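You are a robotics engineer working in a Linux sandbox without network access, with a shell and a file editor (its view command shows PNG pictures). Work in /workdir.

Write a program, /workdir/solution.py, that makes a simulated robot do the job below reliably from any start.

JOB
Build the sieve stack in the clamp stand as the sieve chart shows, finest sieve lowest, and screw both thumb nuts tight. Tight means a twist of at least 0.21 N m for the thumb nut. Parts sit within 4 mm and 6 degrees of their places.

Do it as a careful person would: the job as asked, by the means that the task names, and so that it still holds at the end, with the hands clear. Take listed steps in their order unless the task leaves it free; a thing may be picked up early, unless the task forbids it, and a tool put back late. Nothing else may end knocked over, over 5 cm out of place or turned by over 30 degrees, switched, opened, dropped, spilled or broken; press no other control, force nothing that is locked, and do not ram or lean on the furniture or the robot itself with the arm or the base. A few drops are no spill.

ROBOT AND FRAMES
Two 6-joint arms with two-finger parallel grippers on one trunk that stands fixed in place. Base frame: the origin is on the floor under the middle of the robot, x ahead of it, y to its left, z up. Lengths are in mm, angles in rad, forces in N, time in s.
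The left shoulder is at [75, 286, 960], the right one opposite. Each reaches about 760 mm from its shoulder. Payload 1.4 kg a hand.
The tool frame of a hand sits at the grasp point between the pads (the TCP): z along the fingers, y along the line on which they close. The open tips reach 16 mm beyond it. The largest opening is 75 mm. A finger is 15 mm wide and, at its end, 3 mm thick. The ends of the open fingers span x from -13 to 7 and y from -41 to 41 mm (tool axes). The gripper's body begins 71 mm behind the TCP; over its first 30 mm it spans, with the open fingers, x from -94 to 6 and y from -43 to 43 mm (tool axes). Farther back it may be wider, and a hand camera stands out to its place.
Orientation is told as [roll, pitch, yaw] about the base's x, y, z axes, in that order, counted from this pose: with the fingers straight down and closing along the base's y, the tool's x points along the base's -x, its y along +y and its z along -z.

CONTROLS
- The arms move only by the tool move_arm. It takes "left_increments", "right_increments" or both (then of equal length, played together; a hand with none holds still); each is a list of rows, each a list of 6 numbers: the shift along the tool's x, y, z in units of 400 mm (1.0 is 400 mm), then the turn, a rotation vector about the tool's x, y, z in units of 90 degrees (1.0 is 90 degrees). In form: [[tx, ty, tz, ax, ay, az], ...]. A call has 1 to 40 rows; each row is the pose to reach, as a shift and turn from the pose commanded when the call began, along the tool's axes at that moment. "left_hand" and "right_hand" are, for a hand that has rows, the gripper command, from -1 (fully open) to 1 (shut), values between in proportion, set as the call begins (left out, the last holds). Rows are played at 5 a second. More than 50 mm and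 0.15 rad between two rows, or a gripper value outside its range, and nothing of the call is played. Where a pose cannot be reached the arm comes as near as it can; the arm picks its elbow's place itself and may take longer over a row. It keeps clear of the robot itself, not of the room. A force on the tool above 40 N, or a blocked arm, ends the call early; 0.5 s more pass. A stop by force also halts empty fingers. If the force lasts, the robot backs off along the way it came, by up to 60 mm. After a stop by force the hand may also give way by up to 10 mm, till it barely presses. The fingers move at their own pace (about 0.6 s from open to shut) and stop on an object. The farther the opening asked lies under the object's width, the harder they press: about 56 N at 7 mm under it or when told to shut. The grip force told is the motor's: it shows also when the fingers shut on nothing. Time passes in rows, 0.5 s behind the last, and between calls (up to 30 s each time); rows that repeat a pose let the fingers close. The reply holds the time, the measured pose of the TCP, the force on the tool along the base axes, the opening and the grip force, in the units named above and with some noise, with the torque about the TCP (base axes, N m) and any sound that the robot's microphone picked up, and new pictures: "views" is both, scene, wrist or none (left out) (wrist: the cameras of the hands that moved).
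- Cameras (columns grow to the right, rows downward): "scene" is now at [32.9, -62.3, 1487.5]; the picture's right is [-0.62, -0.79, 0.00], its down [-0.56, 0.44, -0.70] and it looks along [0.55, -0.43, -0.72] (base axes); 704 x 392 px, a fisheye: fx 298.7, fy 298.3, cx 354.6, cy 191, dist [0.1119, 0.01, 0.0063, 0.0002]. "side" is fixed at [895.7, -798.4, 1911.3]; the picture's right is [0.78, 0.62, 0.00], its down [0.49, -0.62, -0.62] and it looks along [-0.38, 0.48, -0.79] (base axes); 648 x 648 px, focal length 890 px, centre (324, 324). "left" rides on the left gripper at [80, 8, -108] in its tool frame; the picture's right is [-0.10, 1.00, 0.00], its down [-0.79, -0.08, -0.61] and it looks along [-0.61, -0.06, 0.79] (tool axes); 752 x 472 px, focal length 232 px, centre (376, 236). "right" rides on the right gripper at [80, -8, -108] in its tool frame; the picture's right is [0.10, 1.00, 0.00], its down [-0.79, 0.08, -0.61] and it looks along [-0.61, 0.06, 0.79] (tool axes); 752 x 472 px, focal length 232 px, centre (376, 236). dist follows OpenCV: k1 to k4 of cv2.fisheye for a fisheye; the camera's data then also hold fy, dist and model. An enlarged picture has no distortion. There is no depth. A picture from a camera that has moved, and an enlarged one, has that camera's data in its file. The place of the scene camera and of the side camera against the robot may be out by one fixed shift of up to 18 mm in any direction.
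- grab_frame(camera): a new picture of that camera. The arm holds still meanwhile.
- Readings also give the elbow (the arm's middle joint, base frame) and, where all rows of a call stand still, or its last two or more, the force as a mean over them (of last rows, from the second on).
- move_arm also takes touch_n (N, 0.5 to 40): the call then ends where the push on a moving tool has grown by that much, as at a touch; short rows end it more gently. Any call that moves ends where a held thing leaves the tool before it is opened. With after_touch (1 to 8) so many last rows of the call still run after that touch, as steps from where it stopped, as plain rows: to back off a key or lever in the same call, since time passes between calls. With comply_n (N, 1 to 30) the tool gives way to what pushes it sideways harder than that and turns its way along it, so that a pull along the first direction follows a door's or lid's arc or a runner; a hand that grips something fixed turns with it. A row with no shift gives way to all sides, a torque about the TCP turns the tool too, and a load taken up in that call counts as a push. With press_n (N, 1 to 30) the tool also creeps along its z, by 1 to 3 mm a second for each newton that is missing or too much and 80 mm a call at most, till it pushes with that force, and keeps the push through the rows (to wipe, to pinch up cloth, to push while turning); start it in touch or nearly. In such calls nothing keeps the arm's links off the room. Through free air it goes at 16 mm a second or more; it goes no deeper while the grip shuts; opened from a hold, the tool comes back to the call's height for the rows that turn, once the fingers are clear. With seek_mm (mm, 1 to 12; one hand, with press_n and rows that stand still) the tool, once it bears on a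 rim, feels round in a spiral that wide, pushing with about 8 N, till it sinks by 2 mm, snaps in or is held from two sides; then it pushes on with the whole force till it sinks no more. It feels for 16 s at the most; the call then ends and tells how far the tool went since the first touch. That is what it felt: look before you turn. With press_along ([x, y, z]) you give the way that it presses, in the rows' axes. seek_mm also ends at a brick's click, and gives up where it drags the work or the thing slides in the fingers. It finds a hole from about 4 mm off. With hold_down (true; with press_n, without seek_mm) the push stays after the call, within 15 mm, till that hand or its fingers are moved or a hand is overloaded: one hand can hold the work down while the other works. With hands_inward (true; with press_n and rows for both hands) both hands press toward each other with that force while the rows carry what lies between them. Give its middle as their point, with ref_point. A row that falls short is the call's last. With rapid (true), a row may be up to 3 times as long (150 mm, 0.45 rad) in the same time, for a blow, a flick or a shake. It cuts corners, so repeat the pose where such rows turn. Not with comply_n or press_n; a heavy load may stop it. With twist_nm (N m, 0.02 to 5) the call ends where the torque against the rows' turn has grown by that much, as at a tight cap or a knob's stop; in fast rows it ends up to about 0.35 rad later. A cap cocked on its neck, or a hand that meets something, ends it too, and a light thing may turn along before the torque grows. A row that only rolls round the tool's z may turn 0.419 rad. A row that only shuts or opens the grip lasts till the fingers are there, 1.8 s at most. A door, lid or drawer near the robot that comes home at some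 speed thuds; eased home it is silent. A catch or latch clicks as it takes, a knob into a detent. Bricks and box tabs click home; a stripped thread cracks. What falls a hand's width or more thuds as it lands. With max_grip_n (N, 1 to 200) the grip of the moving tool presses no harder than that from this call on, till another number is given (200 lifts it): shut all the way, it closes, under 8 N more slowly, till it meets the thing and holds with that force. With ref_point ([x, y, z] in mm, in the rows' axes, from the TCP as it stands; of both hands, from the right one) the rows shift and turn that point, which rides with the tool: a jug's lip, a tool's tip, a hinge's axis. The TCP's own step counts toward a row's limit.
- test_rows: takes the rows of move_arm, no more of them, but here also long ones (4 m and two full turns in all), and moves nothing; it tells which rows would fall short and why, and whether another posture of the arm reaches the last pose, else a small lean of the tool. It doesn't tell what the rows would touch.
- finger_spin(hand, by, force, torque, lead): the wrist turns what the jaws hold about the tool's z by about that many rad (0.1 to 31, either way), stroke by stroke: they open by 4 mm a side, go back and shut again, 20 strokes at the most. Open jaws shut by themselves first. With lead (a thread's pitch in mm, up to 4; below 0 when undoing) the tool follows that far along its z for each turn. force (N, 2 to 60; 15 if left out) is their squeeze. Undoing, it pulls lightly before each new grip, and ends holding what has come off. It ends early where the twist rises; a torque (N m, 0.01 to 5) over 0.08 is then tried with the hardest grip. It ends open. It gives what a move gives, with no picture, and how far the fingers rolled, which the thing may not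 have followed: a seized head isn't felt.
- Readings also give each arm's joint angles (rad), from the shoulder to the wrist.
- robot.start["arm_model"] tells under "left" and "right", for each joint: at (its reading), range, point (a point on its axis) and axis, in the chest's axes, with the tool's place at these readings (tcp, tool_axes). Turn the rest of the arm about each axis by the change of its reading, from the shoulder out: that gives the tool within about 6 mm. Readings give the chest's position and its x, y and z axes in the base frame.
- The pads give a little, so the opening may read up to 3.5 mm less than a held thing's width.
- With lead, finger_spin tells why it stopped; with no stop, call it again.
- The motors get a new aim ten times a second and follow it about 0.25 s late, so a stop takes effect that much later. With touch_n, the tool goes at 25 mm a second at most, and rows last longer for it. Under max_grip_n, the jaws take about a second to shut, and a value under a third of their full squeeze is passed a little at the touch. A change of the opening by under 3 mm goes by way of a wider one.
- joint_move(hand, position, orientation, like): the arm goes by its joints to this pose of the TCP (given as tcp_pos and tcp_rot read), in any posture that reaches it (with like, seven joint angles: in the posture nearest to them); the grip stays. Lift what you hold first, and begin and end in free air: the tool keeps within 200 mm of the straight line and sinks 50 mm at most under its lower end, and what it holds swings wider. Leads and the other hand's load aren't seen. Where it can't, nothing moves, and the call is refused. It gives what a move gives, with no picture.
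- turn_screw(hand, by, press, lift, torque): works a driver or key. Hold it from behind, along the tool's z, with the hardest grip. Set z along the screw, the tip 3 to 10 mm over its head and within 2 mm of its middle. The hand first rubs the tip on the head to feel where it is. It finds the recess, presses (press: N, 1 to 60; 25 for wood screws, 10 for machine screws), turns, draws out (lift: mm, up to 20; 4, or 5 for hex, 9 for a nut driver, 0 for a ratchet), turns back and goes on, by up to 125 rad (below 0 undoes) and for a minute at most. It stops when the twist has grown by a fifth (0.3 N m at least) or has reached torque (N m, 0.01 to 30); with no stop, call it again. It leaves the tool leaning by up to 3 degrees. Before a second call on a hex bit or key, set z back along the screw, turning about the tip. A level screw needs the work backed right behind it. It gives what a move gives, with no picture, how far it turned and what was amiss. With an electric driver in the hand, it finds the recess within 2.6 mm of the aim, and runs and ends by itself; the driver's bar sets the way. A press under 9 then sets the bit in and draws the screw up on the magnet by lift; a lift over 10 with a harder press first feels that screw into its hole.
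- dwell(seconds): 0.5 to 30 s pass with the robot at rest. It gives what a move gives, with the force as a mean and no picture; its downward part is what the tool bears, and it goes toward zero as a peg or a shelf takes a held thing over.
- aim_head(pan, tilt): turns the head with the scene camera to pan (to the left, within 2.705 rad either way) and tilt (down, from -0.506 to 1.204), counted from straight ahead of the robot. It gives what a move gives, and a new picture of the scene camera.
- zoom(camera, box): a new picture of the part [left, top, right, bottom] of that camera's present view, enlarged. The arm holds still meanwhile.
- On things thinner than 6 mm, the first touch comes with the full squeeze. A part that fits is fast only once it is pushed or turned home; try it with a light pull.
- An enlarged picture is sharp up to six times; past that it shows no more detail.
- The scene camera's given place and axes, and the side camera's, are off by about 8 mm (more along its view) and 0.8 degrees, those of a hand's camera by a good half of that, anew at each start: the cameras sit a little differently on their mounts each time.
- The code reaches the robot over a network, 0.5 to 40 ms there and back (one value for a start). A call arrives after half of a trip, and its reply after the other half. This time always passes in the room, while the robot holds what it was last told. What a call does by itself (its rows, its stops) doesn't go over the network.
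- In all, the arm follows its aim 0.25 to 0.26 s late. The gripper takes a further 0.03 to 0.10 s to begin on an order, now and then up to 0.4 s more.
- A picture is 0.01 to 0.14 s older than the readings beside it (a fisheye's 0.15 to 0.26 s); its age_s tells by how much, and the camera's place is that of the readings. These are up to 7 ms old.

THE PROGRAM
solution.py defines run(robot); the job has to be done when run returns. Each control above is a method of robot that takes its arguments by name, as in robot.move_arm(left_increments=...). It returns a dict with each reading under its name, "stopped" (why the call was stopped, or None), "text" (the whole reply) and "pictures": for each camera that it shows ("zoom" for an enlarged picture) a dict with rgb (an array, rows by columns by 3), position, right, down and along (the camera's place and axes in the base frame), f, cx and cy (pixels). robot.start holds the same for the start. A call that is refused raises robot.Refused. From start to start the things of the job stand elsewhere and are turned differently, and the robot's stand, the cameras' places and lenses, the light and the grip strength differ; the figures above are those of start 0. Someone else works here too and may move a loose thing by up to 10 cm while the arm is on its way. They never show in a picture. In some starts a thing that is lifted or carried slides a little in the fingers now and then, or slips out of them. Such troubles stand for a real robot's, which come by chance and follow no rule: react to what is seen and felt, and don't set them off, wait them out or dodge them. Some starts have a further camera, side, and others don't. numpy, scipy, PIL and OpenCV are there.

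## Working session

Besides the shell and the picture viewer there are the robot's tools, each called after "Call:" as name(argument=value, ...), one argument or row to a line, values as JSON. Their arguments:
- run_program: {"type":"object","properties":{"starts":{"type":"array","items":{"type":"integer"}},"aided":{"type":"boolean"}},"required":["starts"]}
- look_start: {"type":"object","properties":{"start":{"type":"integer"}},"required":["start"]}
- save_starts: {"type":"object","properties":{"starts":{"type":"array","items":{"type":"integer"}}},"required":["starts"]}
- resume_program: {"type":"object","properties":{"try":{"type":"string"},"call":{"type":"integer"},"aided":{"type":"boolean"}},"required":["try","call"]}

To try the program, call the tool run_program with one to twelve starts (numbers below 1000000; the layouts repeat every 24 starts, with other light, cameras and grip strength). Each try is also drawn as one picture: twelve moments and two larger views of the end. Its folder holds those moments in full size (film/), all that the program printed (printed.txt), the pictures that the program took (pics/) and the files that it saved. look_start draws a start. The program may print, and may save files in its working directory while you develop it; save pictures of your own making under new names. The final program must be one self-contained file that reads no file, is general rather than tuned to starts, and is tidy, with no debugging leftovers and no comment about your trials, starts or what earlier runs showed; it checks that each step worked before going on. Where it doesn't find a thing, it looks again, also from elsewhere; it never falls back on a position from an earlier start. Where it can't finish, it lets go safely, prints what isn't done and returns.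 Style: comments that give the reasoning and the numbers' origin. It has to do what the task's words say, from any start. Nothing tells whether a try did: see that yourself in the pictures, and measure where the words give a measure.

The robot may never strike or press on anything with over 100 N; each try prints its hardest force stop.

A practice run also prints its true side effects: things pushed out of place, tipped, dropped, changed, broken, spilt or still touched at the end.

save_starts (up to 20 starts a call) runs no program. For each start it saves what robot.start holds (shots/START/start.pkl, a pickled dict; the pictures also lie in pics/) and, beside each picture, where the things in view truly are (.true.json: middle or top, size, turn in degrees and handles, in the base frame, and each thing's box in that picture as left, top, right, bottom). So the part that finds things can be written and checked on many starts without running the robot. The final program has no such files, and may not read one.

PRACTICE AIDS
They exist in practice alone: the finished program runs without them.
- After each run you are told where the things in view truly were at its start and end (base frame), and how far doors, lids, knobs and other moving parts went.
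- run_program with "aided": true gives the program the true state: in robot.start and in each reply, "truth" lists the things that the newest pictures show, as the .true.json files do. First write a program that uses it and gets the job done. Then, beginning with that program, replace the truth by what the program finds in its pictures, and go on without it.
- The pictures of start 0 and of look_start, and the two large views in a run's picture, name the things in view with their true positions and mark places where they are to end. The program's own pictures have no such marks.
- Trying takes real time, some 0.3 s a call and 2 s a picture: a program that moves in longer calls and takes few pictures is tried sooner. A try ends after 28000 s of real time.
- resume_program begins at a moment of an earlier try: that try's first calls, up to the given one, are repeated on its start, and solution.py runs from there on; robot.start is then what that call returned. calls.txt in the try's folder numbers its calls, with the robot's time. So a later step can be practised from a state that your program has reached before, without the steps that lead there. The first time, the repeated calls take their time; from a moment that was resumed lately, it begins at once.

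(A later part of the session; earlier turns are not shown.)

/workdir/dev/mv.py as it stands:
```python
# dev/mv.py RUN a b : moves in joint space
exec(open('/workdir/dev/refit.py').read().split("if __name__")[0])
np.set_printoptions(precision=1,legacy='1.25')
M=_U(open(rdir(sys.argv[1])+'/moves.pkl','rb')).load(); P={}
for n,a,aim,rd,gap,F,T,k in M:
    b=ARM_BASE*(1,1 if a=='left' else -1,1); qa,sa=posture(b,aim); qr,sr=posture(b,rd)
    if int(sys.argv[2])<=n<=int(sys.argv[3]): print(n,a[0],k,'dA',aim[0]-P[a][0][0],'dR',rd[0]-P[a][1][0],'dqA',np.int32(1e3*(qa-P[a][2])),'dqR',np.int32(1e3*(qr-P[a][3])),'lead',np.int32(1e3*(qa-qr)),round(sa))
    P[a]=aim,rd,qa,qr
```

```bash
cd /workdir && cat src/h_nuts.py src/i_run.py dev/harness.py dev/m0.py dev/b.sh dev/refit.py dev/v.py dev/fs.py dev/lg.sh
```

```text
# ---------------------------------------------------------------------------
# Screwing the nuts down.
# ---------------------------------------------------------------------------

THREAD_PITCH = 1.25  # M8
NUT_TILT = 74 * DEG  # gives the longest swings, 105 to 140 degrees
NUT_OPENING = 46.0  # 9 mm of room on each side of the head while the hand swings back
TIGHT = 0.26  # N m: the 0.21 that is asked for, and twice the reading's noise on top
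HOME = 0.42  # N m: as much again as rubbing on the sleeve can take before the nut is home
PIN = -20 * Z  # a command this much too low pins the stand to the bench with about 12 N


class Swing:
    """No hand can stand upright over a rod, so a nut is taken from the side and turned
    by swinging the whole hand about it, stroke by stroke, clockwise as seen from above."""

    def __init__(self, job, nut):
        self.job, self.nut = job, nut
        self.arm, arc = max(self.free_arcs(), key=lambda option: len(option[1]))
        # The wrist's play is taken up in the first 8 degrees, before the fingers shut.
        self.yaws = np.linspace(arc[0] - 8 * DEG, arc[-1], 6)
        self.entry = arc[0] - min(45 * DEG, (arc[0] - arc[-1]) / 2)
        self.aims = []  # the commands for the turning point and for each of the yaws
        self.at_start = None  # the arm's offset and skew where a stroke begins
        self.friction = []  # the twist that the joints' friction alone shows

    def place(self):
        return compose(self.job.stand.pose, self.nut.pose)

    def grip(self, yaw, back=0):
        """The head's middle lies 10 mm up, and 3 mm beyond the TCP it is well within the pads."""
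        return self.place()[0] + 10 * Z - (3 + back) * ahead(yaw), hand_axes(yaw, NUT_TILT)

    def free_arcs(self):
        job = self.job
        posts = job.posts()
        posts = posts[norm(posts[:, :2] - self.place()[0][:2]) > 6]
        yaws = job.facing() + np.arange(100, -101, -5) * DEG
        poses = [self.grip(yaw) for yaw in yaws]
        for arm in job.arms:
            free = arm.clearances(poses, NUT_OPENING, posts, job.bench) > 9
            free &= [arm.reach([pose]) > 12 for pose in poses]
            for arc in np.split(np.arange(len(yaws)), np.flatnonzero(np.diff(free)) + 1):
                yield arm, yaws[arc[free[arc]]]

    def look(self, reach=10):
        """Correct the hand's pose by the stand and the nut, and return the nut's height over its sleeve."""
        view = self.job.sight_stand(self.arm, reach, self.place())
        nut = Part("nut", NUT, self.place())
        fit = locate([view], NUT, nut.pose, 2.5, 0.5 * DEG, 0, self.job.hiding(self.arm, nut), 0.4)
        if fit.support < ENOUGH_SUPPORT:
            raise Trouble("the nut is not to be seen on its rod")
        shift = fit.pose[0] - nut.pose[0]
        self.arm.correct(moved(nut.pose, flat(shift) / 2), nut.pose)
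        self.nut.pose = moved(self.nut.pose, shift * Z)
        return self.nut.pose[0][2] - NUT_SEAT

    def lack(self, yaw):
        return self.grip(yaw)[0] - self.arm.pose[0]

    def sweep(self, aims, angle):
        """Command these poses in turn, at this angle a row."""
        rows = [pose for a, b in itertools.pairwise([self.arm.aim, *aims]) for pose in between(a, b, 12, angle)]
        self.arm.play(rows + rows[-1:])

    def __enter__(self):
        """Put the open fingers around the nut."""
        job, arm = self.job, self.arm
        arm.set_opening(NUT_OPENING)
        job.travel(arm, self.grip(self.entry, 70))
        job.assemble(without=self.nut)
        job.sight_stand(arm, 25)
        arm.settle(self.grip(self.entry, 35), 2, 3)
        self.look(8)
        arm.settle(self.grip(self.entry), 2, 3)
        return self

    def rehearse(self):
        """A light push tips the stand, so the swing is first made with open
        fingers, to learn the commands that keep them centred on the nut."""
        arm = self.arm
        self.look()
        arm.move(self.grip(self.yaws[0] + 8 * DEG))
        self.aims = [arm.aim]
        for yaw in self.yaws:
            arm.move(self.grip(yaw))
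            self.friction.append(arm.torque)
            self.look()
            self.aims.append(moved(arm.aim, self.lack(yaw)))
            self.at_start = self.at_start or (arm.offset, arm.skew)

    def __exit__(self, *_):
        arm = self.arm
        arm.set_opening(NUT_OPENING)
        arm.settle(self.grip(self.entry), 3, 4)
        arm.move(self.grip(self.entry, 85))
        self.job.assemble()

    def swing_back(self):
        """Go to where a stroke begins. Returns the nut's height."""
        now = heading(self.arm.aim[1])
        self.sweep([aim for aim in self.aims[::-1] if heading(aim[1]) > now], 0.14)
        self.sweep(self.aims[1:2], 0.08)
        self.arm.offset, self.arm.skew = self.at_start
        height = self.look()
        self.at_start = self.arm.offset, self.arm.skew
        lack = self.lack(self.yaws[0])
        self.aims = [moved(aim, 0.6 * lack) for aim in self.aims]
        return height

    def shut(self, force):
        self.arm.play(self.aims[1:2] * 2)
        self.arm.play(self.aims[1:2], 0, max_grip_n=force)
        low, high = GRIPS[NUT][2]
        if not low < self.arm.gap < high:
            raise Trouble(f"the fingers read {self.arm.gap:.0f} mm on the nut")

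    def stroke(self):
        """With 4 N the fingers slide on the nut sooner than drag the stand, and sinking
        by 1 mm from yaw to yaw they rather press it onto the bench than lift it."""
        self.shut(4)
        self.sweep([moved(aim, -k * Z) for k, aim in enumerate(self.aims[2:], 1)], 0.09)
        self.arm.set_opening(NUT_OPENING)

    def run_down(self):
        """Turn the nut till it just meets its sleeve."""
        advance = THREAD_PITCH * np.ptp(self.yaws) / (2 * np.pi)
        for _ in range(2 * int((THREAD_START - NUT_SEAT) / advance)):
            height = self.swing_back()
            if height > advance / 2:
                self.stroke()
            if height < 1.5 * advance:
                return
        raise Trouble(f"the nut stays {height:.1f} mm over its sleeve")

    def stand_turns_along(self):
        """Whether the hand has turned 5 degrees less against the stand than its motors tell."""
        arm = self.arm
        self.job.sight_stand(arm, 15, self.place())
        return turn_vector(arm.pose[1] @ (arm.reading[1] @ self.at_start[1]).T)[2] > 5 * DEG

    def firm_stroke(self):
        """Turn with the hardest grip, and read the twist every 5 degrees, so that the
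        stand cannot be turned by much more. Returns the twist if the nut got tight."""
        self.shut(200)
        self.sweep([moved(self.aims[1], PIN)], 0.06)
        for aim in [pose for a, b in itertools.pairwise(self.aims[1:]) for pose in between(a, b, 50, 5.5 * DEG)]:
            self.sweep([moved(aim, PIN)], 0.06)
            twist = self.arm.torque - np.mean(self.friction)
            tight = twist > HOME or twist > TIGHT and self.stand_turns_along()
            if tight:
                break
        self.sweep([aim], 0.06)
        self.arm.set_opening(NUT_OPENING)
        return twist if tight else None

    def tighten(self):
        # Two turns take up far more than any slack that is left in the stack.
        for _ in range(int(4 * np.pi / np.ptp(self.yaws)) + 1):
            self.swing_back()
            twist = self.firm_stroke()
            if twist:
                print(f"A nut is tight at {twist:.2f} N m.")
                return
        raise Trouble("the twist on the nut does not rise")


def screw(job, which, *stages):
    """Take a nut, the right (0) or the left (1), through these stages."""
    with Swing(job, [part for part in job.fitted if part.shape is NUT][which]) as swing:
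        swing.rehearse()
        for stage in stages:
            stage(swing)


# ---------------------------------------------------------------------------
# The whole job.
# ---------------------------------------------------------------------------

TRIES = 5


def steps_of(job):
    """The steps as (what they do, how). The bar rocks on the lid's knob, so neither nut
    gets tight before both are down; and as one gets tight, the stand may turn a little."""
    return [("find the parts", job.survey),
            *((f"fit the {name}", job.fit_next) for name, _ in SEATS),
            ("run the right nut down", lambda: screw(job, 0, Swing.run_down)),
            ("screw the left nut tight", lambda: screw(job, 1, Swing.run_down, Swing.tighten)),
            ("find the stand again", job.survey),
            ("screw the right nut tight", lambda: screw(job, 0, Swing.tighten)),
            ("look the finished stack over", job.survey)]


def attempt(job, what, step):
    """Do a step. After a failure the hand is emptied and all is looked for anew."""
    for failures in range(TRIES):
        try:
            if failures:
                job.back_out()
                job.survey()
            step()
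            return True
        except (Trouble, job.robot.Refused) as trouble:
            print(f"Could not {what}: {trouble}.")
    return False


def clear_hands(job):
    """Put down whatever is held and park the arms."""
    for step in (job.back_out, job.park_all):
        try:
            step()
        except (Trouble, job.robot.Refused) as trouble:
            print(f"Could not clear the hands: {trouble}.")


def run(robot):
    job = Job(robot)
    steps = steps_of(job)
    while steps and attempt(job, *steps[0]):
        steps.pop(0)
    clear_hands(job)
    if steps:
        print("Not done: " + ", ".join(what for what, _ in steps) + ".")
    else:
        print("The stack is built and both nuts are tight.")
# ---- development harness (never part of the final program) ----
import pickle, io, traceback, time, os
from PIL import Image
np.set_printoptions(precision=1, suppress=True, linewidth=200, legacy='1.25')
G = globals()
_print = print; _log = open('log.txt', 'w')
def print(*a, **k):
    t = str(a[0])
    if t.startswith('Could not'): a = (SPY.n, *a)
    _print(*a, file=_log, flush=True)
    if not t.startswith(('  ', '==')) and ' PICK ' not in t: _print(*a)
SHN = {id(G[k]): k for k in ('SIEVE','LID','BAR','SLEEVE','NUT','STAND','FINGERTIPS','RODS')}
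class Spy:
    def __init__(s, robot, n=0):
        s.r = robot; s.n = n; s.start = robot.start; s.Refused = robot.Refused; s.truth = robot.start.get('truth'); s.t = 0; s.last = {}; s.cost = {}
    def __getattr__(s, name):
        def call(**k):
            s.n += 1; t0 = time.time(); r = getattr(s.r, name)(**k); s.cost.setdefault(name, []).append(time.time() - t0)
            if r.get('truth') and r.get('pictures'): s.truth = r['truth']
            s.t = r.get('t', s.t)
            if 'left_tcp_pos' in r: s.last = r
            odd = [x for x in r if 'reach' in x or 'sound' in x or 'heard' in x]
            if r.get('stopped') or odd: print(f'  !! {s.n}', r.get('stopped'), [(x[:40], str(r[x])[:80]) for x in odd])
            return r
        return call
SPY = None; T0 = time.time()
def _draw(view, shape, pose, others, im=None, col=(0,255,255)):
    im = np.ascontiguousarray(view.rgb.astype(np.uint8)).copy() if im is None else im
    P, T = shape.edges(pose, view.eye, others); px, _ = view.outline(pose, P, T)
    for u, v in px[view.shows(px)]: cv2.circle(im, (int(round(u)), int(round(v))), 1, col, -1)
    return im
class _P(pickle.Pickler):
    def persistent_id(s, o):
        if o is SPY: return 'SPY'
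        if id(o) in SHN: return SHN[id(o)]
        if isinstance(o, type) and G.get(o.__name__) is o and o.__module__ == Job.__module__: return o.__name__
    def reducer_override(s, o):
        if not isinstance(o, type) and type(o).__module__ == Job.__module__: return (object.__new__, (type(o),), {k: v for k, v in o.__dict__.items() if k != 'smooth'})
        return NotImplemented
class _U(pickle.Unpickler):
    def persistent_load(s, k): return G[k]
def dump(o, f):
    with open(f, 'wb') as h: _P(h).dump(o)
def load(f): return _U(open(f, 'rb')).load()
_locate = locate; _last = [None, None]; FITS = []
def locate(views, shape, guess, reach, tilt=2*DEG, yaw=0.0, others=(), grain=0.8):
    t0 = time.time(); fit = _locate(views, shape, guess, reach, tilt, yaw, others, grain); v = views[-1]
    nm = SHN.get(id(shape), 'ASM')
    at = np.zeros(3) if nm not in ('ASM', 'STAND', 'RODS') else Z * np.clip(v.eye[2] - 50 - guess[0][2], 0, 240)
    print(f'  {SPY.n} {nm} r{reach:g} s{fit.support:.2f} d', fit.pose[0] + fit.pose[1] @ at - guess[0] - guess[1] @ at, 'a', turn_vector(fit.pose[1] @ guess[1].T) / DEG, f'{time.time()-t0:.1f}s')
    im = _draw(v, shape, fit.pose, others, _last[1] if _last[0] == SPY.n else None, (255,0,255) if _last[0] == SPY.n else (0,255,255)); _last[:] = SPY.n, im
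    Image.fromarray(im[::-1, ::-1]).save(f'f{SPY.n:04d}.jpg', quality=80)
    FITS.append((SPY.n, [(w.eye, w.axes, w.f, w.centre, int(w.rgb.astype(np.int64).sum())) for w in views], shape, guess, reach, tilt, yaw, others, grain, fit))
    return fit
def tr(names, near):
    C = [t for t in SPY.truth or [] if any(n in t['name'] for n in names)]
    return min(C, key=lambda t: norm(np.array(t['centre']) - near)) if C else None
def wrap_method(cls, name, before=None, after=None):
    f = getattr(cls, name, None)
    if f is None: return
    def g(s, *a, **k):
        if before: before(s, *a, **k)
        r = f(s, *a, **k)
        if after: after(s, r, *a, **k)
        return r
    setattr(cls, name, g)
def _fit_after(job, miss, arm, seat, *a):
    p = compose(arm.pose, arm.hold); nm = arm.held.name.split()[-1]
    t = tr(['test sieve' if nm == 'sieve' else nm], p[0]); s = tr(['clamp stand'], p[0]); extra = ''
    if t and s:
        T = np.array(t['centre'], float) - t['size'][2] / 2 * Z - np.array([*s['centre'][:2], 775]); extra = f"true {T - (seat[0] - job.stand.pose[0])} tilt {t.get('tilt')} yaw {t['yaw']} stand {s['centre'][:2]} {s['yaw']} {s.get('tilt')}"
    print(f'  {SPY.n} miss', miss, f'lean {lean(p[1])/DEG:.1f} gap {arm.gap}', extra)
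wrap_method(Job, 'sight_fit', after=_fit_after)
wrap_method(Job, 'pick', before=lambda j, c, p: print(f'{SPY.n} t={SPY.t:.0f} PICK {p.name}', p.pose[0], f'{c.arm.name} tilt {c.tilt/DEG:.0f} yaw {c.pick_yaw/DEG:.0f}/{c.place_yaw/DEG:.0f} ease {c.ease:.0f}'),
            after=lambda j, r, c, p: print(f'  held gap {c.arm.gap} hold', c.arm.hold[0], 'offset', c.arm.offset, 'skew', turn_vector(c.arm.skew) / DEG))
wrap_method(Job, 'survey', after=lambda j, r, *a, **k: print(f'  {SPY.n}', "survey", len(j.loose), 'of', len(j.to_fit), 'bench', round(j.bench, 1), j.stand.pose[0]))
wrap_method(Arm, 'lower', after=lambda a, r, goal, *x, **k: print(f'  {SPY.n} lowered', a.pose[0] - goal[0], 'cmd', a.aim[0] - a.reading[0]))
MOVES = []
wrap_method(Arm, 'play', after=lambda a, r, aims, *x, **k: MOVES.append((SPY.n, a.name, a.aim, a.reading, a.gap, SPY.last[a.name + '_force'], SPY.last[a.name + '_wrist_torque'], len(aims))))
def checkpoint(job):
    dump(job, f'state{SPY.n:04d}.pkl'); print(f'== checkpoint {SPY.n} t {SPY.t:.0f} wall {time.time() - T0:.0f}')
def tru(p):
    t = tr(['nut'], p); s = tr(['clamp stand'], p)
    return f"nut {t and (t['centre'], t['yaw'])} st {s and (s['centre'][:2], s['yaw'], s.get('tilt'))}".replace('.0', '')
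wrap_method(Swing, 'swing_back', after=lambda s, h: print(f'  {SPY.n} h {h:.2f}', s.lack(s.yaws[0]), tru(s.place()[0])))
wrap_method(Swing, 'rehearse', after=lambda s, h: print(f'  {SPY.n} rehearsed', s.arm.name, s.yaws / DEG, s.friction))
def run(robot):
    global SPY
    SPY = Spy(robot, RESUME[1] if RESUME else 0)
    try:
        main(load(f'/workdir/runs/{RESUME[0]}/state{RESUME[1]:04d}.pkl') if RESUME else None)
    except Exception: print(traceback.format_exc()[-900:])
    dump(FITS, 'fits.pkl'); dump(MOVES, 'moves.pkl'); print('calls', SPY.n, 't', SPY.t, 'wall', round(time.time() - T0), {k: (len(v), round(sum(v))) for k, v in SPY.cost.items()})
def main(job):
    if job is None: job = Job(SPY); job.done = 0
    for a in job.arms: a.sag = getattr(a, 'sag', np.zeros(6))
    steps = steps_of(job)[job.done:]
    while steps and attempt(job, *steps[0]):
        steps.pop(0); job.done += 1; checkpoint(job)
    clear_hands(job); print('left', len(steps))
#!/bin/bash
# dev/b.sh MAIN [RUN CALL]: builds a development solution.py
cd /workdir; { cat src/*.py dev/harness.py; if [ -n "$2" ]; then echo "RESUME = ('$2', $3)"; else echo "RESUME = None"; fi; cat dev/$1.py; } > solution.py; python3 -m py_compile solution.py
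# offline access to the fits of a run: fits(run) -> (call, views, shape, guess, reach, tilt, yaw, others, grain, fit)
exec(open('/workdir/dev/v.py').read())
G=globals(); SPY=None
class _U(pickle.Unpickler):
    def persistent_load(s,k): return G[k]
def rdir(run): return glob.glob(f'/workdir/runs/{run}*')[0] if '_' not in run else '/workdir/runs/'+run
def fits(run):
    d=rdir(run); P={}
    for f in sorted(glob.glob(d+'/pics/*zoom.png')):
        im=np.array(Image.open(f).convert('RGB')); P[int(im.astype(np.int64).sum())]=im
    for n,vs,*rest in _U(open(d+'/fits.pkl','rb')).load():
        yield (n,[View(P[v[4]],*v[:4]) for v in vs],*rest)
def sname(shape): return next((k for k in ('SIEVE','LID','BAR','SLEEVE','NUT','STAND','FINGERTIPS','RODS') if G[k] is shape),'ASM')
if __name__=='__main__' and len(sys.argv)>1:
    T=0
    for n,views,shape,guess,reach,tilt,yaw,others,grain,old in fits(sys.argv[1]):
        t0=time.time(); f=locate(views,shape,guess,reach,tilt,yaw,others,grain); dt=time.time()-t0; T+=dt
        if norm(f.pose[0]-old.pose[0])>1.0 or abs(f.support-old.support)>.03 or dt>1.5: print(n,sname(shape),reach,f'{old.support:.2f}->{f.support:.2f}',f.pose[0]-old.pose[0],f'{dt:.1f}s')
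    print('time',T)
import sys,glob,json,pickle,time,os
from PIL import Image
for _f in sorted(glob.glob('/workdir/src/*.py')): exec(compile(open(_f).read(),_f,'exec'))
np.set_printoptions(precision=2,suppress=True,linewidth=170)
def pf(r,n): return glob.glob(f'/workdir/runs/{r}*/pics/{n:03d}_*.png')[0] if '_' not in r else glob.glob(f'/workdir/runs/{r}/pics/{n:03d}_*.png')[0]
def lp(f):
    p=json.load(open(f[:-4]+'.json')); p['rgb']=np.array(Image.open(f).convert('RGB')); return p
def reading(r,h): return np.array(r[h+'_tcp_pos'],float),Rotation.from_euler('xyz',r[h+'_tcp_rot']).as_matrix()@FINGERS_DOWN
def handpics(run):
    d=glob.glob(f'/workdir/runs/{run}*')[0] if '_' not in run else '/workdir/runs/'+run
    L=pickle.load(open(d+'/log.pkl','rb')); F=[(f,json.load(open(f[:-4]+'.json'))) for f in sorted(glob.glob(d+'/pics/*.png'))]; last=None
    for n,k,r,t in L:
        if 'left_tcp_pos' in r: last=r
        if n in('zoom','grab_frame') and k['camera'] in('left','right'):
            m=list(r['pictures'].values())[0]
            f=[f for f,j in F if np.allclose(j['position'],m['position'],atol=.06) and abs(j['f']-m['f'])<.1 and abs(j['cx']-m['cx'])<.1]
            if f and last: yield f[0],k['camera'],last,r.get('truth')
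def draw(view,items,im=None,s=1):
    im=cv2.resize(view.rgb.astype(np.uint8),None,fx=s,fy=s,interpolation=cv2.INTER_CUBIC) if im is None else im
    for shape,pose,others,col in items:
        P,T=shape.edges(pose,view.eye,others); px,_=view.outline(pose,P,T)
        for u,v in (px[view.shows(px)]+.5)*s-.5: cv2.circle(im,(int(round(u)),int(round(v))),1,col,-1)
    return im
def tile(ims,out='/tmp/s.png',nc=3):
    w=max(i.shape[1] for i in ims);h=max(i.shape[0] for i in ims);nc=min(nc,len(ims));nr=(len(ims)+nc-1)//nc
    W=np.zeros((h*nr,w*nc,3),np.uint8)
    for k,i in enumerate(ims): W[h*(k//nc):h*(k//nc)+i.shape[0],w*(k%nc):w*(k%nc)+i.shape[1]]=i if i.ndim==3 else i[...,None]
    Image.fromarray(W).save(out)
def around(view,im,P,w,h,s=1,flip=True):
    u,v=((view.pixels(P)+.5)*s).astype(int); u=int(np.clip(u,w//2,im.shape[1]-w//2)); v=int(np.clip(v,h//2,im.shape[0]-h//2))
    c=im[max(v-h//2,0):v+h//2,max(u-w//2,0):u+w//2]; return np.ascontiguousarray(c[::-1,::-1] if flip else c)
def tpose(t): return np.array([*t['centre'][:2],t['centre'][2]-t['size'][2]/2],float),turn(Z*t['yaw']*DEG)
# dev/fs.py RUN ncols scale calls... -> /tmp/s.png (overlay pictures)
import sys,glob
from PIL import Image,ImageDraw
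d=glob.glob(f'/workdir/runs/{sys.argv[1]}*')[0] if '_' not in sys.argv[1] else '/workdir/runs/'+sys.argv[1]; nc=int(sys.argv[2]); s=float(sys.argv[3]); N=[]
A=sorted(int(f[-8:-4]) for f in glob.glob(d+'/f[0-9]*.jpg'))
for a in sys.argv[4:]:
    N+=[n for n in A if int(a.split('-')[0])<=n<=int(a.split('-')[-1])]
w,h=int(752*s),int(472*s); W=Image.new('RGB',(w*min(nc,len(N)),h*((len(N)+nc-1)//nc)))
for k,n in enumerate(N):
    im=Image.open(f'{d}/f{n:04d}.jpg').resize((w,h),Image.LANCZOS); ImageDraw.Draw(im).text((4,4),str(n),fill=(255,255,0)); W.paste(im,(w*(k%nc),h*(k//nc)))
W.save('/tmp/s.png')
#!/bin/bash
# dev/lg.sh RUN a b [grep]: log lines of calls a..b
awk -v a=$2 -v b=$3 '{n=($1=="!!")?$2:$1; if (n+0>0) c=n+0; if (c>=a && c<=b) print}' /workdir/runs/$1/log.txt | grep -E "${4:-.}" | sed -E 's/ +/ /g; s/ [0-9.]+s$//; s/\[ /[/g' | cut -c1-130
```

```bash
cd /workdir && dev/lg.sh 031_start54 186 470 | head -150
```

```text
 186 SIEVE r7 s0.50 d [-0. 0.6 -0.2] a [-0.1 -1.5 0. ]
 188 SIEVE r5 s0.56 d [0.6 1. -0.3] a [0.3 0.1 -0. ]
 191 SIEVE r6 s0.67 d [1.8 -1.2 0.3] a [-0.8 -0.4 0. ]
 held gap 34.4 hold [17.1 -0.5 20.9] offset [1.3 14.9 -24.7] skew [0.5 -0.9 1.4]
 193 ASM r20 s0.59 d [-0.4 -2.3 -2.3] a [-0.1 0.2 -0.2]
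 193 SIEVE r6 s0.67 d [0.2 -0.8 -0.4] a [-0.8 -0.7 0. ]
 196 ASM r7 s0.51 d [-0.8 2.3 0.6] a [-0.1 -0.1 0.3]
 196 SIEVE r3 s0.73 d [0.1 0.1 -0.1] a [0.1 -0.4 0. ]
 196 miss [0.5 -1.9 14.8] lean 0.2 gap 35.6 
 199 ASM r7 s0.53 d [-0.3 1.6 -0.8] a [0.1 -0.3 0.2]
 199 SIEVE r3 s0.73 d [0.1 0. -0.1] a [0. -0.2 0. ]
 199 miss [0.1 -1.7 10.5] lean 0.3 gap 35.6 
 203 ASM r7 s0.51 d [-0.5 1.1 2.1] a [-0. 0.1 -0.2]
 203 SIEVE r3 s0.71 d [0.1 -0. -0.1] a [-0. -0.2 0. ]
 203 miss [-0.1 -0.8 7.8] lean 0.3 gap 35.5 
 205 lowered [0.3 0.4 2.5] cmd [2.1 1.7 1.4]
 206 ASM r7 s0.52 d [0.1 0.5 -0.3] a [-0. -0.2 0.3]
 206 SIEVE r3 s0.73 d [0. 0.1 -0. ] a [0.1 -0.1 -0. ]
 206 miss [-0.2 0.4 2.4] lean 0.3 gap 35.6 
 210 ASM r12 s0.61 d [2. -3.4 -0.1] a [0.1 0.4 -0.7]
 210 SIEVE r5 s0.62 d [-0.1 -0.2 -0.1] a [-0.8 0.1 0. ]
== checkpoint 210 t 342 wall 389
210 t=342 PICK 4 mm sieve [471.3 118.9 794.3] right tilt 38 yaw 46/23 ease 14
 213 SIEVE r25 s0.10 d [-7.2 11.7 1.4] a [-0.8 -2.8 0. ]
213 Could not fit the 4 mm sieve: the 4 mm sieve is not where it was seen before.
 227 ASM r45 s0.55 d [-1.1 -0.6 -2.1] a [0. -0.4 2.3]
 228 ASM r12 s0.57 d [-0.1 0.3 0.3] a [0.1 -0.4 -1.5]
 231 ASM r45 s0.62 d [1. -3. 1.2] a [-0.2 -0.5 0.8]
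 232 ASM r12 s0.63 d [0.5 -0.6 -1.1] a [-0. 0.2 -1. ]
 232 survey 7 of 7 bench 794.3 [565.6 -102.9 794.3]
232 t=383 PICK 4 mm sieve [412.3 137.1 794.3] right tilt 38 yaw 51/22 ease 14
 235 SIEVE r25 s0.45 d [-8.7 0.1 3.5] a [-0.5 1. -0. ]
 240 SIEVE r7 s0.38 d [2.4 2.6 -0.8] a [1.2 -0.2 0. ]
240 Could not fit the 4 mm sieve: the 4 mm sieve is not where it was seen before.
 255 ASM r45 s0.56 d [1.3 0.6 -1. ] a [0.1 0.7 2. ]
 256 ASM r12 s0.57 d [0.8 -0.1 0.9] a [-0.2 -0. -1. ]
 259 ASM r45 s0.61 d [8.1 -0.8 0.8] a [-0.6 -1.1 1.4]
 260 ASM r12 s0.61 d [-0.4 0.4 -1. ] a [0.1 0. -1.3]
 260 survey 7 of 7 bench 794.3 [565.6 -102.9 794.3]
260 t=432 PICK 4 mm sieve [412.4 137.1 794.3] right tilt 38 yaw 51/22 ease 14
 263 SIEVE r25 s0.52 d [-9.1 0.3 2.7] a [0.7 0.6 -0. ]
 266 SIEVE r7 s0.36 d [4. 1.6 1.1] a [0. 0.4 0. ]
266 Could not fit the 4 mm sieve: the 4 mm sieve is not where it was seen before.
 281 ASM r45 s0.56 d [0.3 -0.8 -0.3] a [0.1 -0.2 -0.2]
 282 ASM r12 s0.58 d [-1. 0.6 -0.2] a [-0. -0.2 0.1]
 285 ASM r45 s0.61 d [10.6 -1.3 -2.9] a [-0.8 0.3 0.2]
 286 ASM r12 s0.61 d [-2.7 0.7 -0.5] a [-0.1 0.1 -0.7]
 286 survey 7 of 7 bench 794.3 [565.6 -102.9 794.3]
286 t=479 PICK 4 mm sieve [412.3 137.1 794.3] right tilt 38 yaw 51/22 ease 14
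 289 SIEVE r25 s0.53 d [-8.8 -0.7 2.6] a [0.8 0.3 -0. ]
 294 SIEVE r7 s0.52 d [0.6 1.1 1.7] a [0.3 -0. -0. ]
 296 SIEVE r5 s0.59 d [0.9 -0.7 -1. ] a [-0.1 0.1 -0. ]
 300 SIEVE r6 s0.70 d [-0.3 0.5 -0.6] a [0.7 -0.2 -0. ]
 held gap 34.9 hold [17.2 0.1 20.6] offset [-3.7 8.2 -18.8] skew [0.7 -0.2 0.4]
 302 ASM r20 s0.59 d [-0.2 0.2 -0.1] a [0.4 0.5 1.2]
 302 SIEVE r6 s0.70 d [0.2 0.1 -0.1] a [0.3 -0.3 -0. ]
 305 ASM r7 s0.63 d [-1.4 2.7 -2.4] a [-0.1 -0.2 0.8]
 305 SIEVE r3 s0.73 d [-0.1 0. -0.1] a [-0. 0.1 0. ]
 305 miss [-3.5 -2.6 18.9] lean 0.7 gap 35.4 
 310 ASM r7 s0.64 d [0.4 1.1 2.2] a [0.1 -0.4 -0. ]
 310 SIEVE r3 s0.76 d [-0.1 0. -0. ] a [0.1 -0.1 -0. ]
 310 miss [-0.8 -0.8 7. ] lean 0.3 gap 35.5 
 312 lowered [-0.2 -0.1 0.6] cmd [3. 2.2 5.5]
 313 ASM r7 s0.57 d [-0.4 1.2 -0.3] a [0.1 -0.1 0.1]
 313 SIEVE r3 s0.74 d [-0. 0.1 -0. ] a [0. -0. 0.]
 313 miss [-0.8 -1. 0.5] lean 0.0 gap 35.5 
 317 ASM r12 s0.56 d [3. -4.4 -2.2] a [-0. 0.8 -0.5]
 317 SIEVE r5 s0.73 d [-0.8 -1. 0.4] a [0.6 -0.4 -0. ]
== checkpoint 317 t 526 wall 675
317 t=526 PICK lid [472.7 -465.7 794.3] right tilt 38 yaw -22/22 ease 17
 320 LID r25 s0.73 d [3.7 1.9 -0.4] a [-1.3 0. 0. ]
 322 LID r7 s0.70 d [-0.4 1.2 -1.3] a [-0. 0.2 0. ]
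 324 LID r5 s0.65 d [-0.2 -0.4 0.5] a [0. -0.2 0. ]
 329 LID r6 s0.61 d [0.4 -0.5 -0.1] a [0. 0.1 -0. ]
 held gap 22.8 hold [13.4 -0. 23.9] offset [7.9 14. -24.4] skew [0.6 -0.8 2.5]
 331 ASM r20 s0.58 d [-0.9 -1.6 0.3] a [-0.1 0. -0.2]
 331 LID r6 s0.61 d [-0.8 -0.3 0.3] a [-0.2 0.2 -0. ]
 334 ASM r7 s0.61 d [-2. 2.3 -1.8] a [-0.2 -0. 0.4]
 334 LID r3 s0.56 d [0.4 0.2 -0.2] a [0.1 -0.1 0. ]
 334 miss [-1.1 -1.8 16.1] lean 0.8 gap 22.8 
 336 ASM r7 s0.61 d [0.8 2.7 3.3] a [0.2 -0.7 0.3]
 336 LID r3 s0.59 d [0.1 0. -0. ] a [0. 0. 0.]
 336 miss [-1.7 -2.2 7.1] lean 1.0 gap 22.8 
 339 ASM r7 s0.60 d [-0.3 -1. -0.2] a [0. 0.1 -0.2]
 339 LID r3 s0.57 d [-0.1 -0. 0. ] a [-0.1 -0.1 -0. ]
 339 miss [-0.4 1. 12. ] lean 0.4 gap 22.8 
 342 lowered [0.5 -0.5 -0.7] cmd [3. 1.6 0. ]
 343 ASM r7 s0.54 d [0.1 -1.1 -1. ] a [0.1 0. -0.4]
 343 LID r3 s0.65 d [0.4 0.1 -0.1] a [0.1 -0. 0. ]
 343 miss [-0.1 1. -0.2] lean 0.1 gap 22.8 
 346 ASM r12 s0.58 d [2.5 -2.1 -0.6] a [-0.3 0.6 -0.2]
 346 LID r5 s0.72 d [-0.2 0.8 0.3] a [0.3 -0.1 -0. ]
== checkpoint 346 t 567 wall 759
346 t=567 PICK bar [409.4 -194.5 794.3] right tilt 40 yaw 98/-2 ease 12
 349 BAR r25 s0.75 d [-6.7 2.7 -1.8] a [2. -0. -0.6]
 352 BAR r7 s0.68 d [0.4 0.3 0.8] a [-0.3 1.1 -0.1]
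 354 BAR r5 s0.69 d [0.1 1.5 0.3] a [-0.3 0.5 0.2]
360 Could not fit the bar: the bar is not in the fingers, which read 0 mm.
 !! 361 stopped in row 1 (right hand): the held thing left the tool; the commanded pose is now the measured one []
361 Could not fit the bar: the right arm was stopped (stopped in row 1 (right hand): the held thing left the tool; the commanded p
 375 ASM r45 s0.55 d [-0.7 -0.6 0.2] a [-0.1 0.4 1.4]
 376 ASM r12 s0.58 d [0.6 0.2 -0. ] a [-0. -0.2 -1.2]
 379 ASM r45 s0.60 d [3. -7.1 -1.3] a [-1.5 1. -1. ]
 380 ASM r12 s0.59 d [-0.6 -0.1 -0.6] a [0. 0.1 -0.3]
 380 survey 5 of 5 bench 794.3 [565.6 -102.9 794.3]
380 t=620 PICK bar [422.7 -193.4 794.3] right tilt 42 yaw 88/-12 ease 12
 383 BAR r25 s0.77 d [-5.9 3.9 -2.5] a [1.3 1.3 0.7]
 388 BAR r7 s0.71 d [1.2 0.3 1.5] a [-0.3 0.2 -0.4]
 390 BAR r5 s0.71 d [-0.3 1.3 -0.2] a [-0.3 0.2 0.2]
 397 BAR r6 s0.64 d [-1.8 0.5 0.6] a [-0.2 -0.1 0.2]
 held gap 23.2 hold [7.8 -0.1 17. ] offset [0.4 13. -23.9] skew [1.6 -0. -0.1]
 399 ASM r20 s0.57 d [0.9 -1.6 2.3] a [-0.3 -0.5 -0.2]
 399 BAR r6 s0.72 d [-0.2 0.2 0.2] a [0.2 -0.1 0.1]
 402 ASM r7 s0.52 d [-1.8 1.1 -1.4] a [-0.4 0.1 0.1]
 402 BAR r3 s0.65 d [-0.1 -0. -0.1] a [-0.2 0.1 0. ]
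 402 miss [-3.2 -0.1 12.1] lean 0.6 gap 23.2 
 407 ASM r7 s0.52 d [0.3 1. 0.6] a [0.1 -0. 0.4]
 407 BAR r3 s0.66 d [0.2 -0. 0. ] a [0. -0.1 -0. ]
 407 miss [-0.7 -0.9 2.4] lean 0.1 gap 23.2 
 408 ASM r7 s0.53 d [0.2 0.1 -0. ] a [0. -0.1 -0.3]
 408 BAR r3 s0.65 d [0.1 -0. 0. ] a [-0.2 -0. 0. ]
 408 miss [-0.5 -0.7 2.3] lean 0.3 gap 23.2 
 409 lowered [0.4 -0.7 0.7] cmd [3.9 -0.4 4.4]
 410 ASM r7 s0.54 d [-0.4 -0.4 0.6] a [0.2 -0.1 0.3]
 410 BAR r3 s0.67 d [-0. -0. 0.] a [-0. -0. 0.]
 410 miss [0.4 -0.7 -0.1] lean 0.3 gap 23.2 
412 t=669 PICK bar [565.6 -102.9 998.3] left tilt 84 yaw -12/-92 ease 12
 416 ASM r25 s0.55 d [-1.7 6.1 1.8] a [0.4 -0.4 -0.5]
 417 BAR r8 s0.71 d [1.6 -0.7 0.9] a [0.3 -0.2 0.7]
 422 BAR r7 s0.76 d [-0.6 0.9 1.8] a [-0.1 0.4 0.1]
 424 BAR r5 s0.67 d [0.4 2.6 -1.8] a [-0.3 -0.2 0.2]
 429 BAR r6 s0.68 d [-1.2 -0.6 2. ] a [0.5 -0.1 -0.3]
 held gap 23.3 hold [8.5 -0.1 21.4] offset [0. 12.3 -12.9] skew [0.5 0.9 0.7]
 431 ASM r30 s0.51 d [7.9 -1.2 2.8] a [-0.5 -2.7 3. ]
 431 BAR r6 s0.74 d [0. 0.4 -0.1] a [-0. -0.4 0. ]
 433 ASM r10 s0.54 d [-1.5 -0.1 0.8] a [0.8 0.1 -0.6]
 435 ASM r10 s0.58 d [0.9 2.6 0.3] a [-0.1 -0. 0.5]
 438 ASM r10 s0.47 d [1.2 -2.7 2.2] a [-0.3 -0.3 -1.7]
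 441 ASM r7 s0.49 d [-0.1 5.7 -2.8] a [0.3 -0.2 0.6]
 442 RODS r3 s0.48 d [-0.5 -1.4 0.1] a [0. -0.1 -0.2]
 442 BAR r3 s0.69 d [0.1 0.3 -0.2] a [0. 0.3 -0. ]
 442 miss [1.9 -3.1 55.6] lean 1.4 gap 23.3 
 444 ASM r7 s0.50 d [1.4 0.6 1.4] a [0.1 -0.4 0.3]
 445 RODS r3 s0.48 d [-0.4 0.1 3.5] a [0.1 0.1 -0.2]
 445 BAR r3 s0.72 d [-0. -0.3 -0. ] a [-0.3 -0.1 -0. ]
 445 miss [0.2 -0.6 40. ] lean 0.7 gap 23.3 
 452 lowered [-0.9 -0.1 1.2] cmd [-3.3 -2.1 -0.8]
 453 ASM r7 s0.65 d [-1.1 0.8 -5.5] a [0.1 0.8 0.7]
 453 BAR r3 s0.73 d [-0. 0.3 -0.7] a [0.7 -0.5 -0. ]
 453 miss [-1.7 -0.6 5.1] lean 1.5 gap 23.3 
```

```bash
cd /workdir && dev/lg.sh 031_start54 454 600 | head -60; python3 dev/fs.py 031_start54 3 0.6 213 235 240 263 266 294 354 457-459; cat runs/031_start54/printed.txt | tail -30
```

```text
 456 ASM r12 s0.64 d [-3.5 0.8 -0.5] a [-0.1 -0.2 0. ]
 456 BAR r5 s0.53 d [-0.8 -4.9 0.1] a [1.7 -0.4 -0. ]
 458 ASM r12 s0.63 d [0.1 0.8 -0.5] a [0.2 -0. 0.2]
 458 BAR r5 s0.54 d [-0.9 -5.2 0.2] a [1.6 -0.3 -0. ]
459 Could not fit the bar: the bar does not sit on its seat.
 472 ASM r45 s0.53 d [3.7 -9.2 1.6] a [-3.9 -0.1 0.5]
 473 ASM r12 s0.54 d [1.6 0.1 0.3] a [-0.3 -0. 0.7]
 476 ASM r45 s0.59 d [1.4 -1.2 -2.1] a [0.1 0.4 0.9]
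 477 ASM r12 s0.60 d [-0. -0.3 -0.8] a [0.1 0.3 -0.7]
 477 survey 5 of 5 bench 794.3 [565.6 -102.9 794.3]
477 t=764 PICK bar [283.6 36.9 794.3] right tilt 40 yaw 359/-2 ease 12
 480 BAR r25 s0.23 d [9.9 -0.6 -12. ] a [0.1 0. -0.8]
480 Could not fit the bar: the bar is not where it was seen before.
 494 ASM r45 s0.53 d [-0.5 -0.2 0.9] a [0.1 -0.2 0.3]
 495 ASM r12 s0.55 d [0.3 -0.6 -0.3] a [-0. 0.1 -0.3]
 498 ASM r45 s0.59 d [0.6 0.9 1.3] a [0. -0.4 0.6]
 499 ASM r12 s0.59 d [-0.7 -0.4 -1.8] a [0. 0.4 -0.5]
 499 survey 5 of 5 bench 794.3 [565.6 -102.9 794.3]
499 t=805 PICK bar [283.6 36.9 794.3] right tilt 40 yaw 359/-2 ease 12
 502 BAR r25 s0.23 d [6.3 -1.2 -10.5] a [-0.2 -0.9 -1.1]
502 Could not fit the bar: the bar is not where it was seen before.
left 10
calls 505 t 821.3 wall 1151 {'move_arm': (299, 716), 'aim_head': (7, 16), 'zoom': (199, 213)}
213 Could not fit the 4 mm sieve: the 4 mm sieve is not where it was seen before.
240 Could not fit the 4 mm sieve: the 4 mm sieve is not where it was seen before.
266 Could not fit the 4 mm sieve: the 4 mm sieve is not where it was seen before.
360 Could not fit the bar: the bar is not in the fingers, which read 0 mm.
361 Could not fit the bar: the right arm was stopped (stopped in row 1 (right hand): the held thing left the tool; the commanded pose is now the measured one).
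459 Could not fit the bar: the bar does not sit on its seat.
480 Could not fit the bar: the bar is not where it was seen before.
502 Could not fit the bar: the bar is not where it was seen before.
left 10
calls 505 t 821.3 wall 1151 {'move_arm': (299, 716), 'aim_head': (7, 16), 'zoom': (199, 213)}
```

View /tmp/s.png

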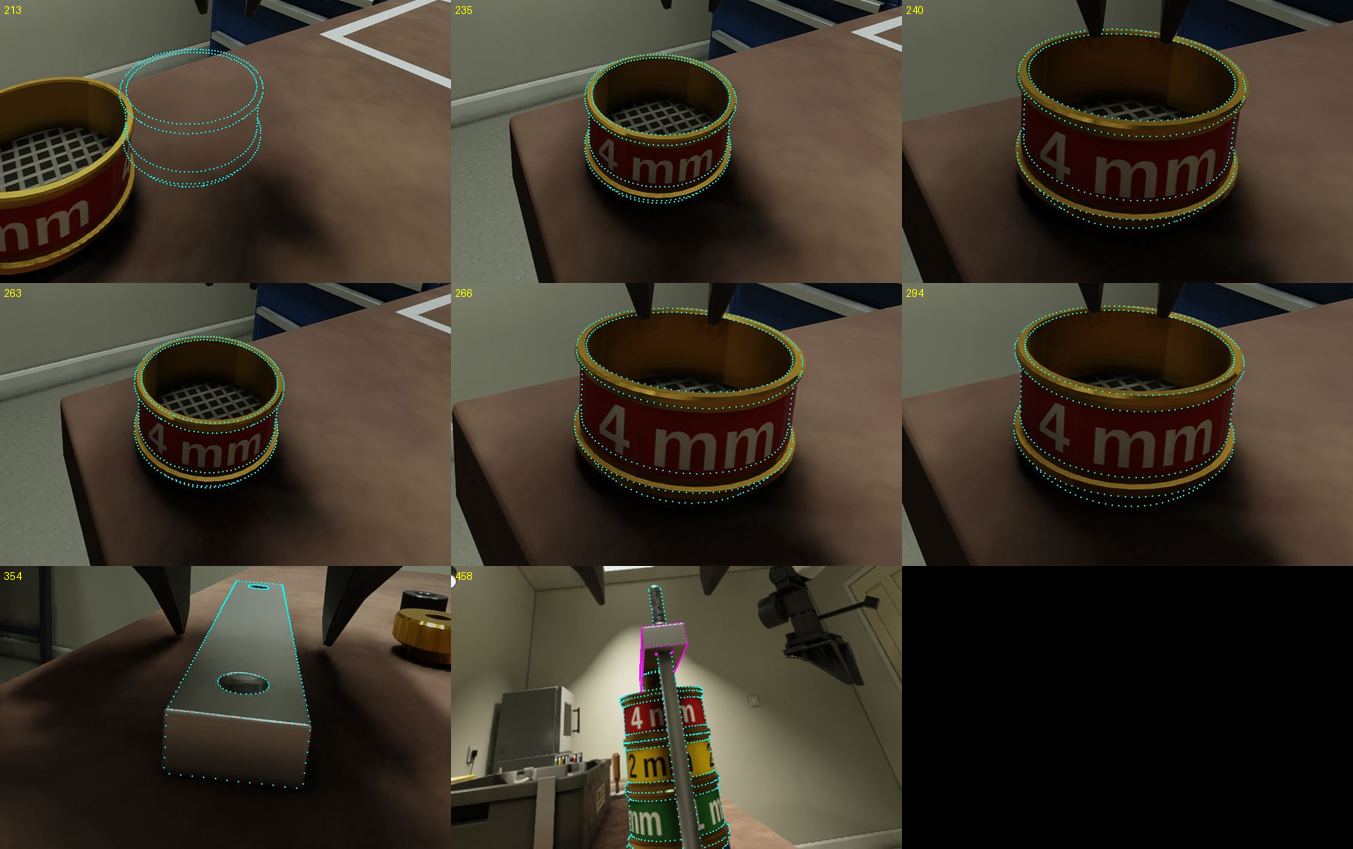

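```bash
cd /workdir && dev/lg.sh 031_start51 1030 1100 | cut -c1-200 | head -40; grep -n "1068" runs/031_start51/log.txt | head -3; python3 dev/mv.py 031_start51 1050 1075; ls runs/031_start51 | grep -v -E "^f[0-9]|state" ; ls runs/031_start51/film
```

```text
 1031 ASM r7 s0.47 d [-0.5 0.5 3.4] a [-0.4 -0. -0.2]
 1032 RODS r3 s0.82 d [-0.6 -0.8 -0.7] a [-0.1 0.1 -0.3]
 1032 NUT r3 s0.78 d [0.1 0.1 -0. ] a [0. -0. -0.]
 1032 miss [0.8 0.3 7.9] lean 0.3 gap 25.9 
 1034 ASM r7 s0.46 d [-0.6 1.6 -0.5] a [-0.3 0.1 0.2]
 1035 RODS r3 s0.78 d [-0.4 -0.6 -0.8] a [0. -0. -0.2]
 1035 NUT r3 s0.78 d [-0.1 -0.1 0. ] a [-0. -0. 0.]
 1035 miss [0.2 -1.9 11.2] lean 0.2 gap 25.9 
 1037 ASM r7 s0.46 d [0. 1.6 0.8] a [0.2 0.1 0.4]
 1038 RODS r3 s0.78 d [-0.5 -0.8 -0.6] a [0. 0. -0.3]
 1038 NUT r3 s0.79 d [0.1 0.1 -0.1] a [0. -0. -0.]
 1038 miss [-0.3 -0.6 10.9] lean 0.4 gap 25.9 
 1040 lowered [1.2 -0.1 2.5] cmd [0.7 2.6 1.8]
 1041 ASM r7 s0.41 d [1.4 0.4 0.7] a [0.4 -1. 0.7]
 1042 ASM r27 s0.50 d [1.5 0.5 0.6] a [0.2 -0.5 0.5]
 1042 NUT r3 s0.82 d [-0.1 -0. 0. ] a [-0.6 0.9 0. ]
 1042 miss [-1.2 -0.9 1.4] lean 0.9 gap 25.9 
 1045 ASM r12 s0.57 d [0.2 0.3 -1.1] a [-0.7 0.7 -0.7]
 1045 NUT r5 s0.80 d [-0.7 -0.6 0.7] a [0.7 -0.6 -0. ]
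== checkpoint 1045 t 1482 wall 2417
1045 t=1482 PICK nut [351.6 -175. 785.7] right tilt 50 yaw 23/47 ease 14
 1048 NUT r25 s0.66 d [-0.7 1.4 -1.3] a [-0.5 -0.3 0. ]
 1050 NUT r7 s0.58 d [-1.7 0.2 -0.1] a [-0. 0.2 0. ]
 1052 NUT r5 s0.76 d [0.4 0. -0.4] a [-0. -0.1 -0. ]
 !! 1054 stopped in row 6 (right hand): the held thing left the tool; the commanded pose is now the measured one []
1054 Could not fit the nut: the right arm was stopped (stopped in row 6 (right hand): the held thing left the tool; the commanded 
 1065 lowered [12.2 5. 28.3] cmd [-4.1 -0.7 -2.6]
 !! 1068 None [('right hand out of reach, approached as f', "row 8 (row 8: the arm would meet the robot's body; short by 23.0 mm a
1068 Could not fit the nut: the right arm falls short.
 !! 1069 None [('right hand out of reach, approached as f', "row 1 (row 1: the arm would meet the robot's body; short by 26.0 mm a
1069 Could not fit the nut: the right arm falls short.
 !! 1070 None [('right hand out of reach, approached as f', "row 1 (row 1: the arm would meet the robot's body; short by 26.0 mm a
1070 Could not fit the nut: the right arm falls short.
 !! 1071 None [('right hand out of reach, approached as f', "row 1 (row 1: the arm would meet the robot's body; short by 26.0 mm a
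1071 Could not fit the nut: the right arm falls short.
 !! 1072 None [('right hand out of reach, approached as f', "row 1 (row 1: the arm would meet the robot's body; short by 27.0 mm a
1072 Could not clear the hands: the right arm falls short.
left 6
calls 1072 t 1523.5 wall 2463 {'move_arm': (647, 1552), 'aim_head': (8, 15), 'zoom': (417, 478)}
714:  !! 1068 None [('right hand out of reach, approached as f', "row 8 (row 8: the arm would meet the robot's body; short by 23.0 mm and 0.087 ra")]
715:1068 Could not fit the nut: the right arm falls short.
1051 r 5 dA [ -2.4   1.5 -27.7] dR [ -1.    1.4 -26.8] dqA [   4  171   30 -199    4    0] dqR [   7  169   29 -200   -5    0] lead [ 4 -1  4 -8 -8  2] 376
1053 r 3 dA [0. 0. 0.] dR [0.1 0.2 0. ] dqA [0 0 0 0 0 0] dqR [ 0  0  0 -2  0  0] lead [ 3 -2  4 -6 -7  2] 376
1055 r 2 dA [ 1.1 -0.2 44.6] dR [ 2.   0.1 47.1] dqA [  -1 -268  -55  322   -1    5] dqR [   1 -274  -51  313   -6    0] lead [ 0  4  0  1 -2  7] 362
1056 r 2 dA [-1.2  2.1 -3.9] dR [ 0.1 -0.6 -4.8] dqA [  0  19   5 -21  16  -2] dqR [ -7  24   6 -29  11   0] lead [ 7 -1 -1  9  2  4] 363
1057 r 2 dA [ 1.  -1.9 -5.2] dR [-0.8  0.6 -5.5] dqA [  4  29   7 -36 -19  -4] dqR [  7  27   5 -27  -9  -1] lead [ 4  0  1  0 -8  1] 365
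1058 r 2 dA [-1.6  2.5 -5.9] dR [-0.5 -0.9 -4.8] dqA [ -2  31   8 -37  19   7] dqR [ -4  24  12 -38   5   0] lead [ 6  7 -2  2  6  7] 367
1059 r 2 dA [ 0.2 -0.8 -6.2] dR [-0.8  0.9 -7.3] dqA [  3  35   6 -38  -9  -3] dqR [  4  40   5 -39  -1   0] lead [ 5  2 -2  3 -1  4] 369
1060 r 2 dA [-0.3  0.6 -5.6] dR [ 1.8  0.8 -5.5] dqA [ -2  33   5 -38   7   1] dqR [  0  40   0 -43   0   1] lead [ 3 -4  3  8  5  5] 370
1061 r 2 dA [-0.5 -1.  -5.7] dR [-1.2 -0.3 -5.6] dqA [  0  32   7 -38  -2  -6] dqR [  1  33  14 -51  -1   0] lead [ 2 -4 -3 20  4  0] 372
1062 r 2 dA [ 0.5  0.9 -4.8] dR [ 1.7  0.7 -3.6] dqA [ -1  34   2 -38   5   2] dqR [  0  30  -1 -31   1   0] lead [ 1 -1  0 13  8  2] 373
1063 r 2 dA [-0.8 -0.9 -6.4] dR [ 3.7  1.2 -2.8] dqA [  0  37   5 -38  -3   3] dqR [  0  42   7 -73  -3   1] lead [ 0 -6  0 48  8  4] 374
1064 r 3 dA [-1.3 -0.1 -6.3] dR [ 5.   1.7 -0.3] dqA [  0  36   2 -31   5  -5] dqR [ -2  32   1 -61   2  -1] lead [ 1 -2  0 77 11  0] 375
1065 r 2 dA [11.2  3.3 10.5] dR [1.2 0.8 1.4] dqA [  0  -5  -1 -52  -9   1] dqR [ 2 -2 -2  0 -4  1] lead [ 0 -5  1 24  6  0] 374
1066 r 3 dA [0. 0. 0.] dR [ 1.4 -0.2  1.3] dqA [0 0 0 0 0 0] dqR [-4  0  0 -8  3  0] lead [ 3 -5  0 33  2  1] 374
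1067 r 5 dA [ 0.8 -0.3 47.5] dR [-0.6 -0.7 45.8] dqA [  -2 -284  -53  332    1    0] dqR [  -2 -282  -49  333    2    0] lead [ 3 -7 -3 32  1  1] 361
1068 r 18 dA [ -78.7 -110.4   65.9] dR [ -82.8 -110.4   63.7] dqA [-419 -500 -207 1053   68  187] dqR [-416 -508 -211 1086   70  189] lead [0 0 0 0 0 0] 311
1069 r 11 dA [-0.5  1.  -0.7] dR [-0.5  1.  -0.7] dqA [3 2 0 0 0 0] dqR [3 2 0 0 0 0] lead [0 0 0 0 0 0] 311
1070 r 11 dA [ 0.1 -0.7  0.4] dR [ 0.1 -0.7  0.4] dqA [-2 -2  0  0 -1  1] dqR [-2 -2  0  0 -1  1] lead [0 0 0 0 0 0] 311
1071 r 11 dA [-0.2  0.1 -0.5] dR [-0.2  0.1 -0.5] dqA [-1  3 -1  1  2 -2] dqR [-1  3 -1  1  2 -2] lead [0 0 0 0 0 0] 311
1072 r 11 dA [0.1 0.4 0.1] dR [0.1 0.4 0.1] dqA [ 2 -1  1 -1 -1  2] dqR [ 2 -1  1 -1 -1  2] lead [0 0 0 0 0 0] 311
calls.txt
film
film.png
fits.pkl
log.txt
moves.pkl
pics
printed.txt
solution.py
00_0s.png
01_53s.png
02_110s.png
03_178s.png
04_279s.png
05_441s.png
06_590s.png
07_762s.png
08_938s.png
09_1108s.png
10_1342s.png
11_1523s.png
```

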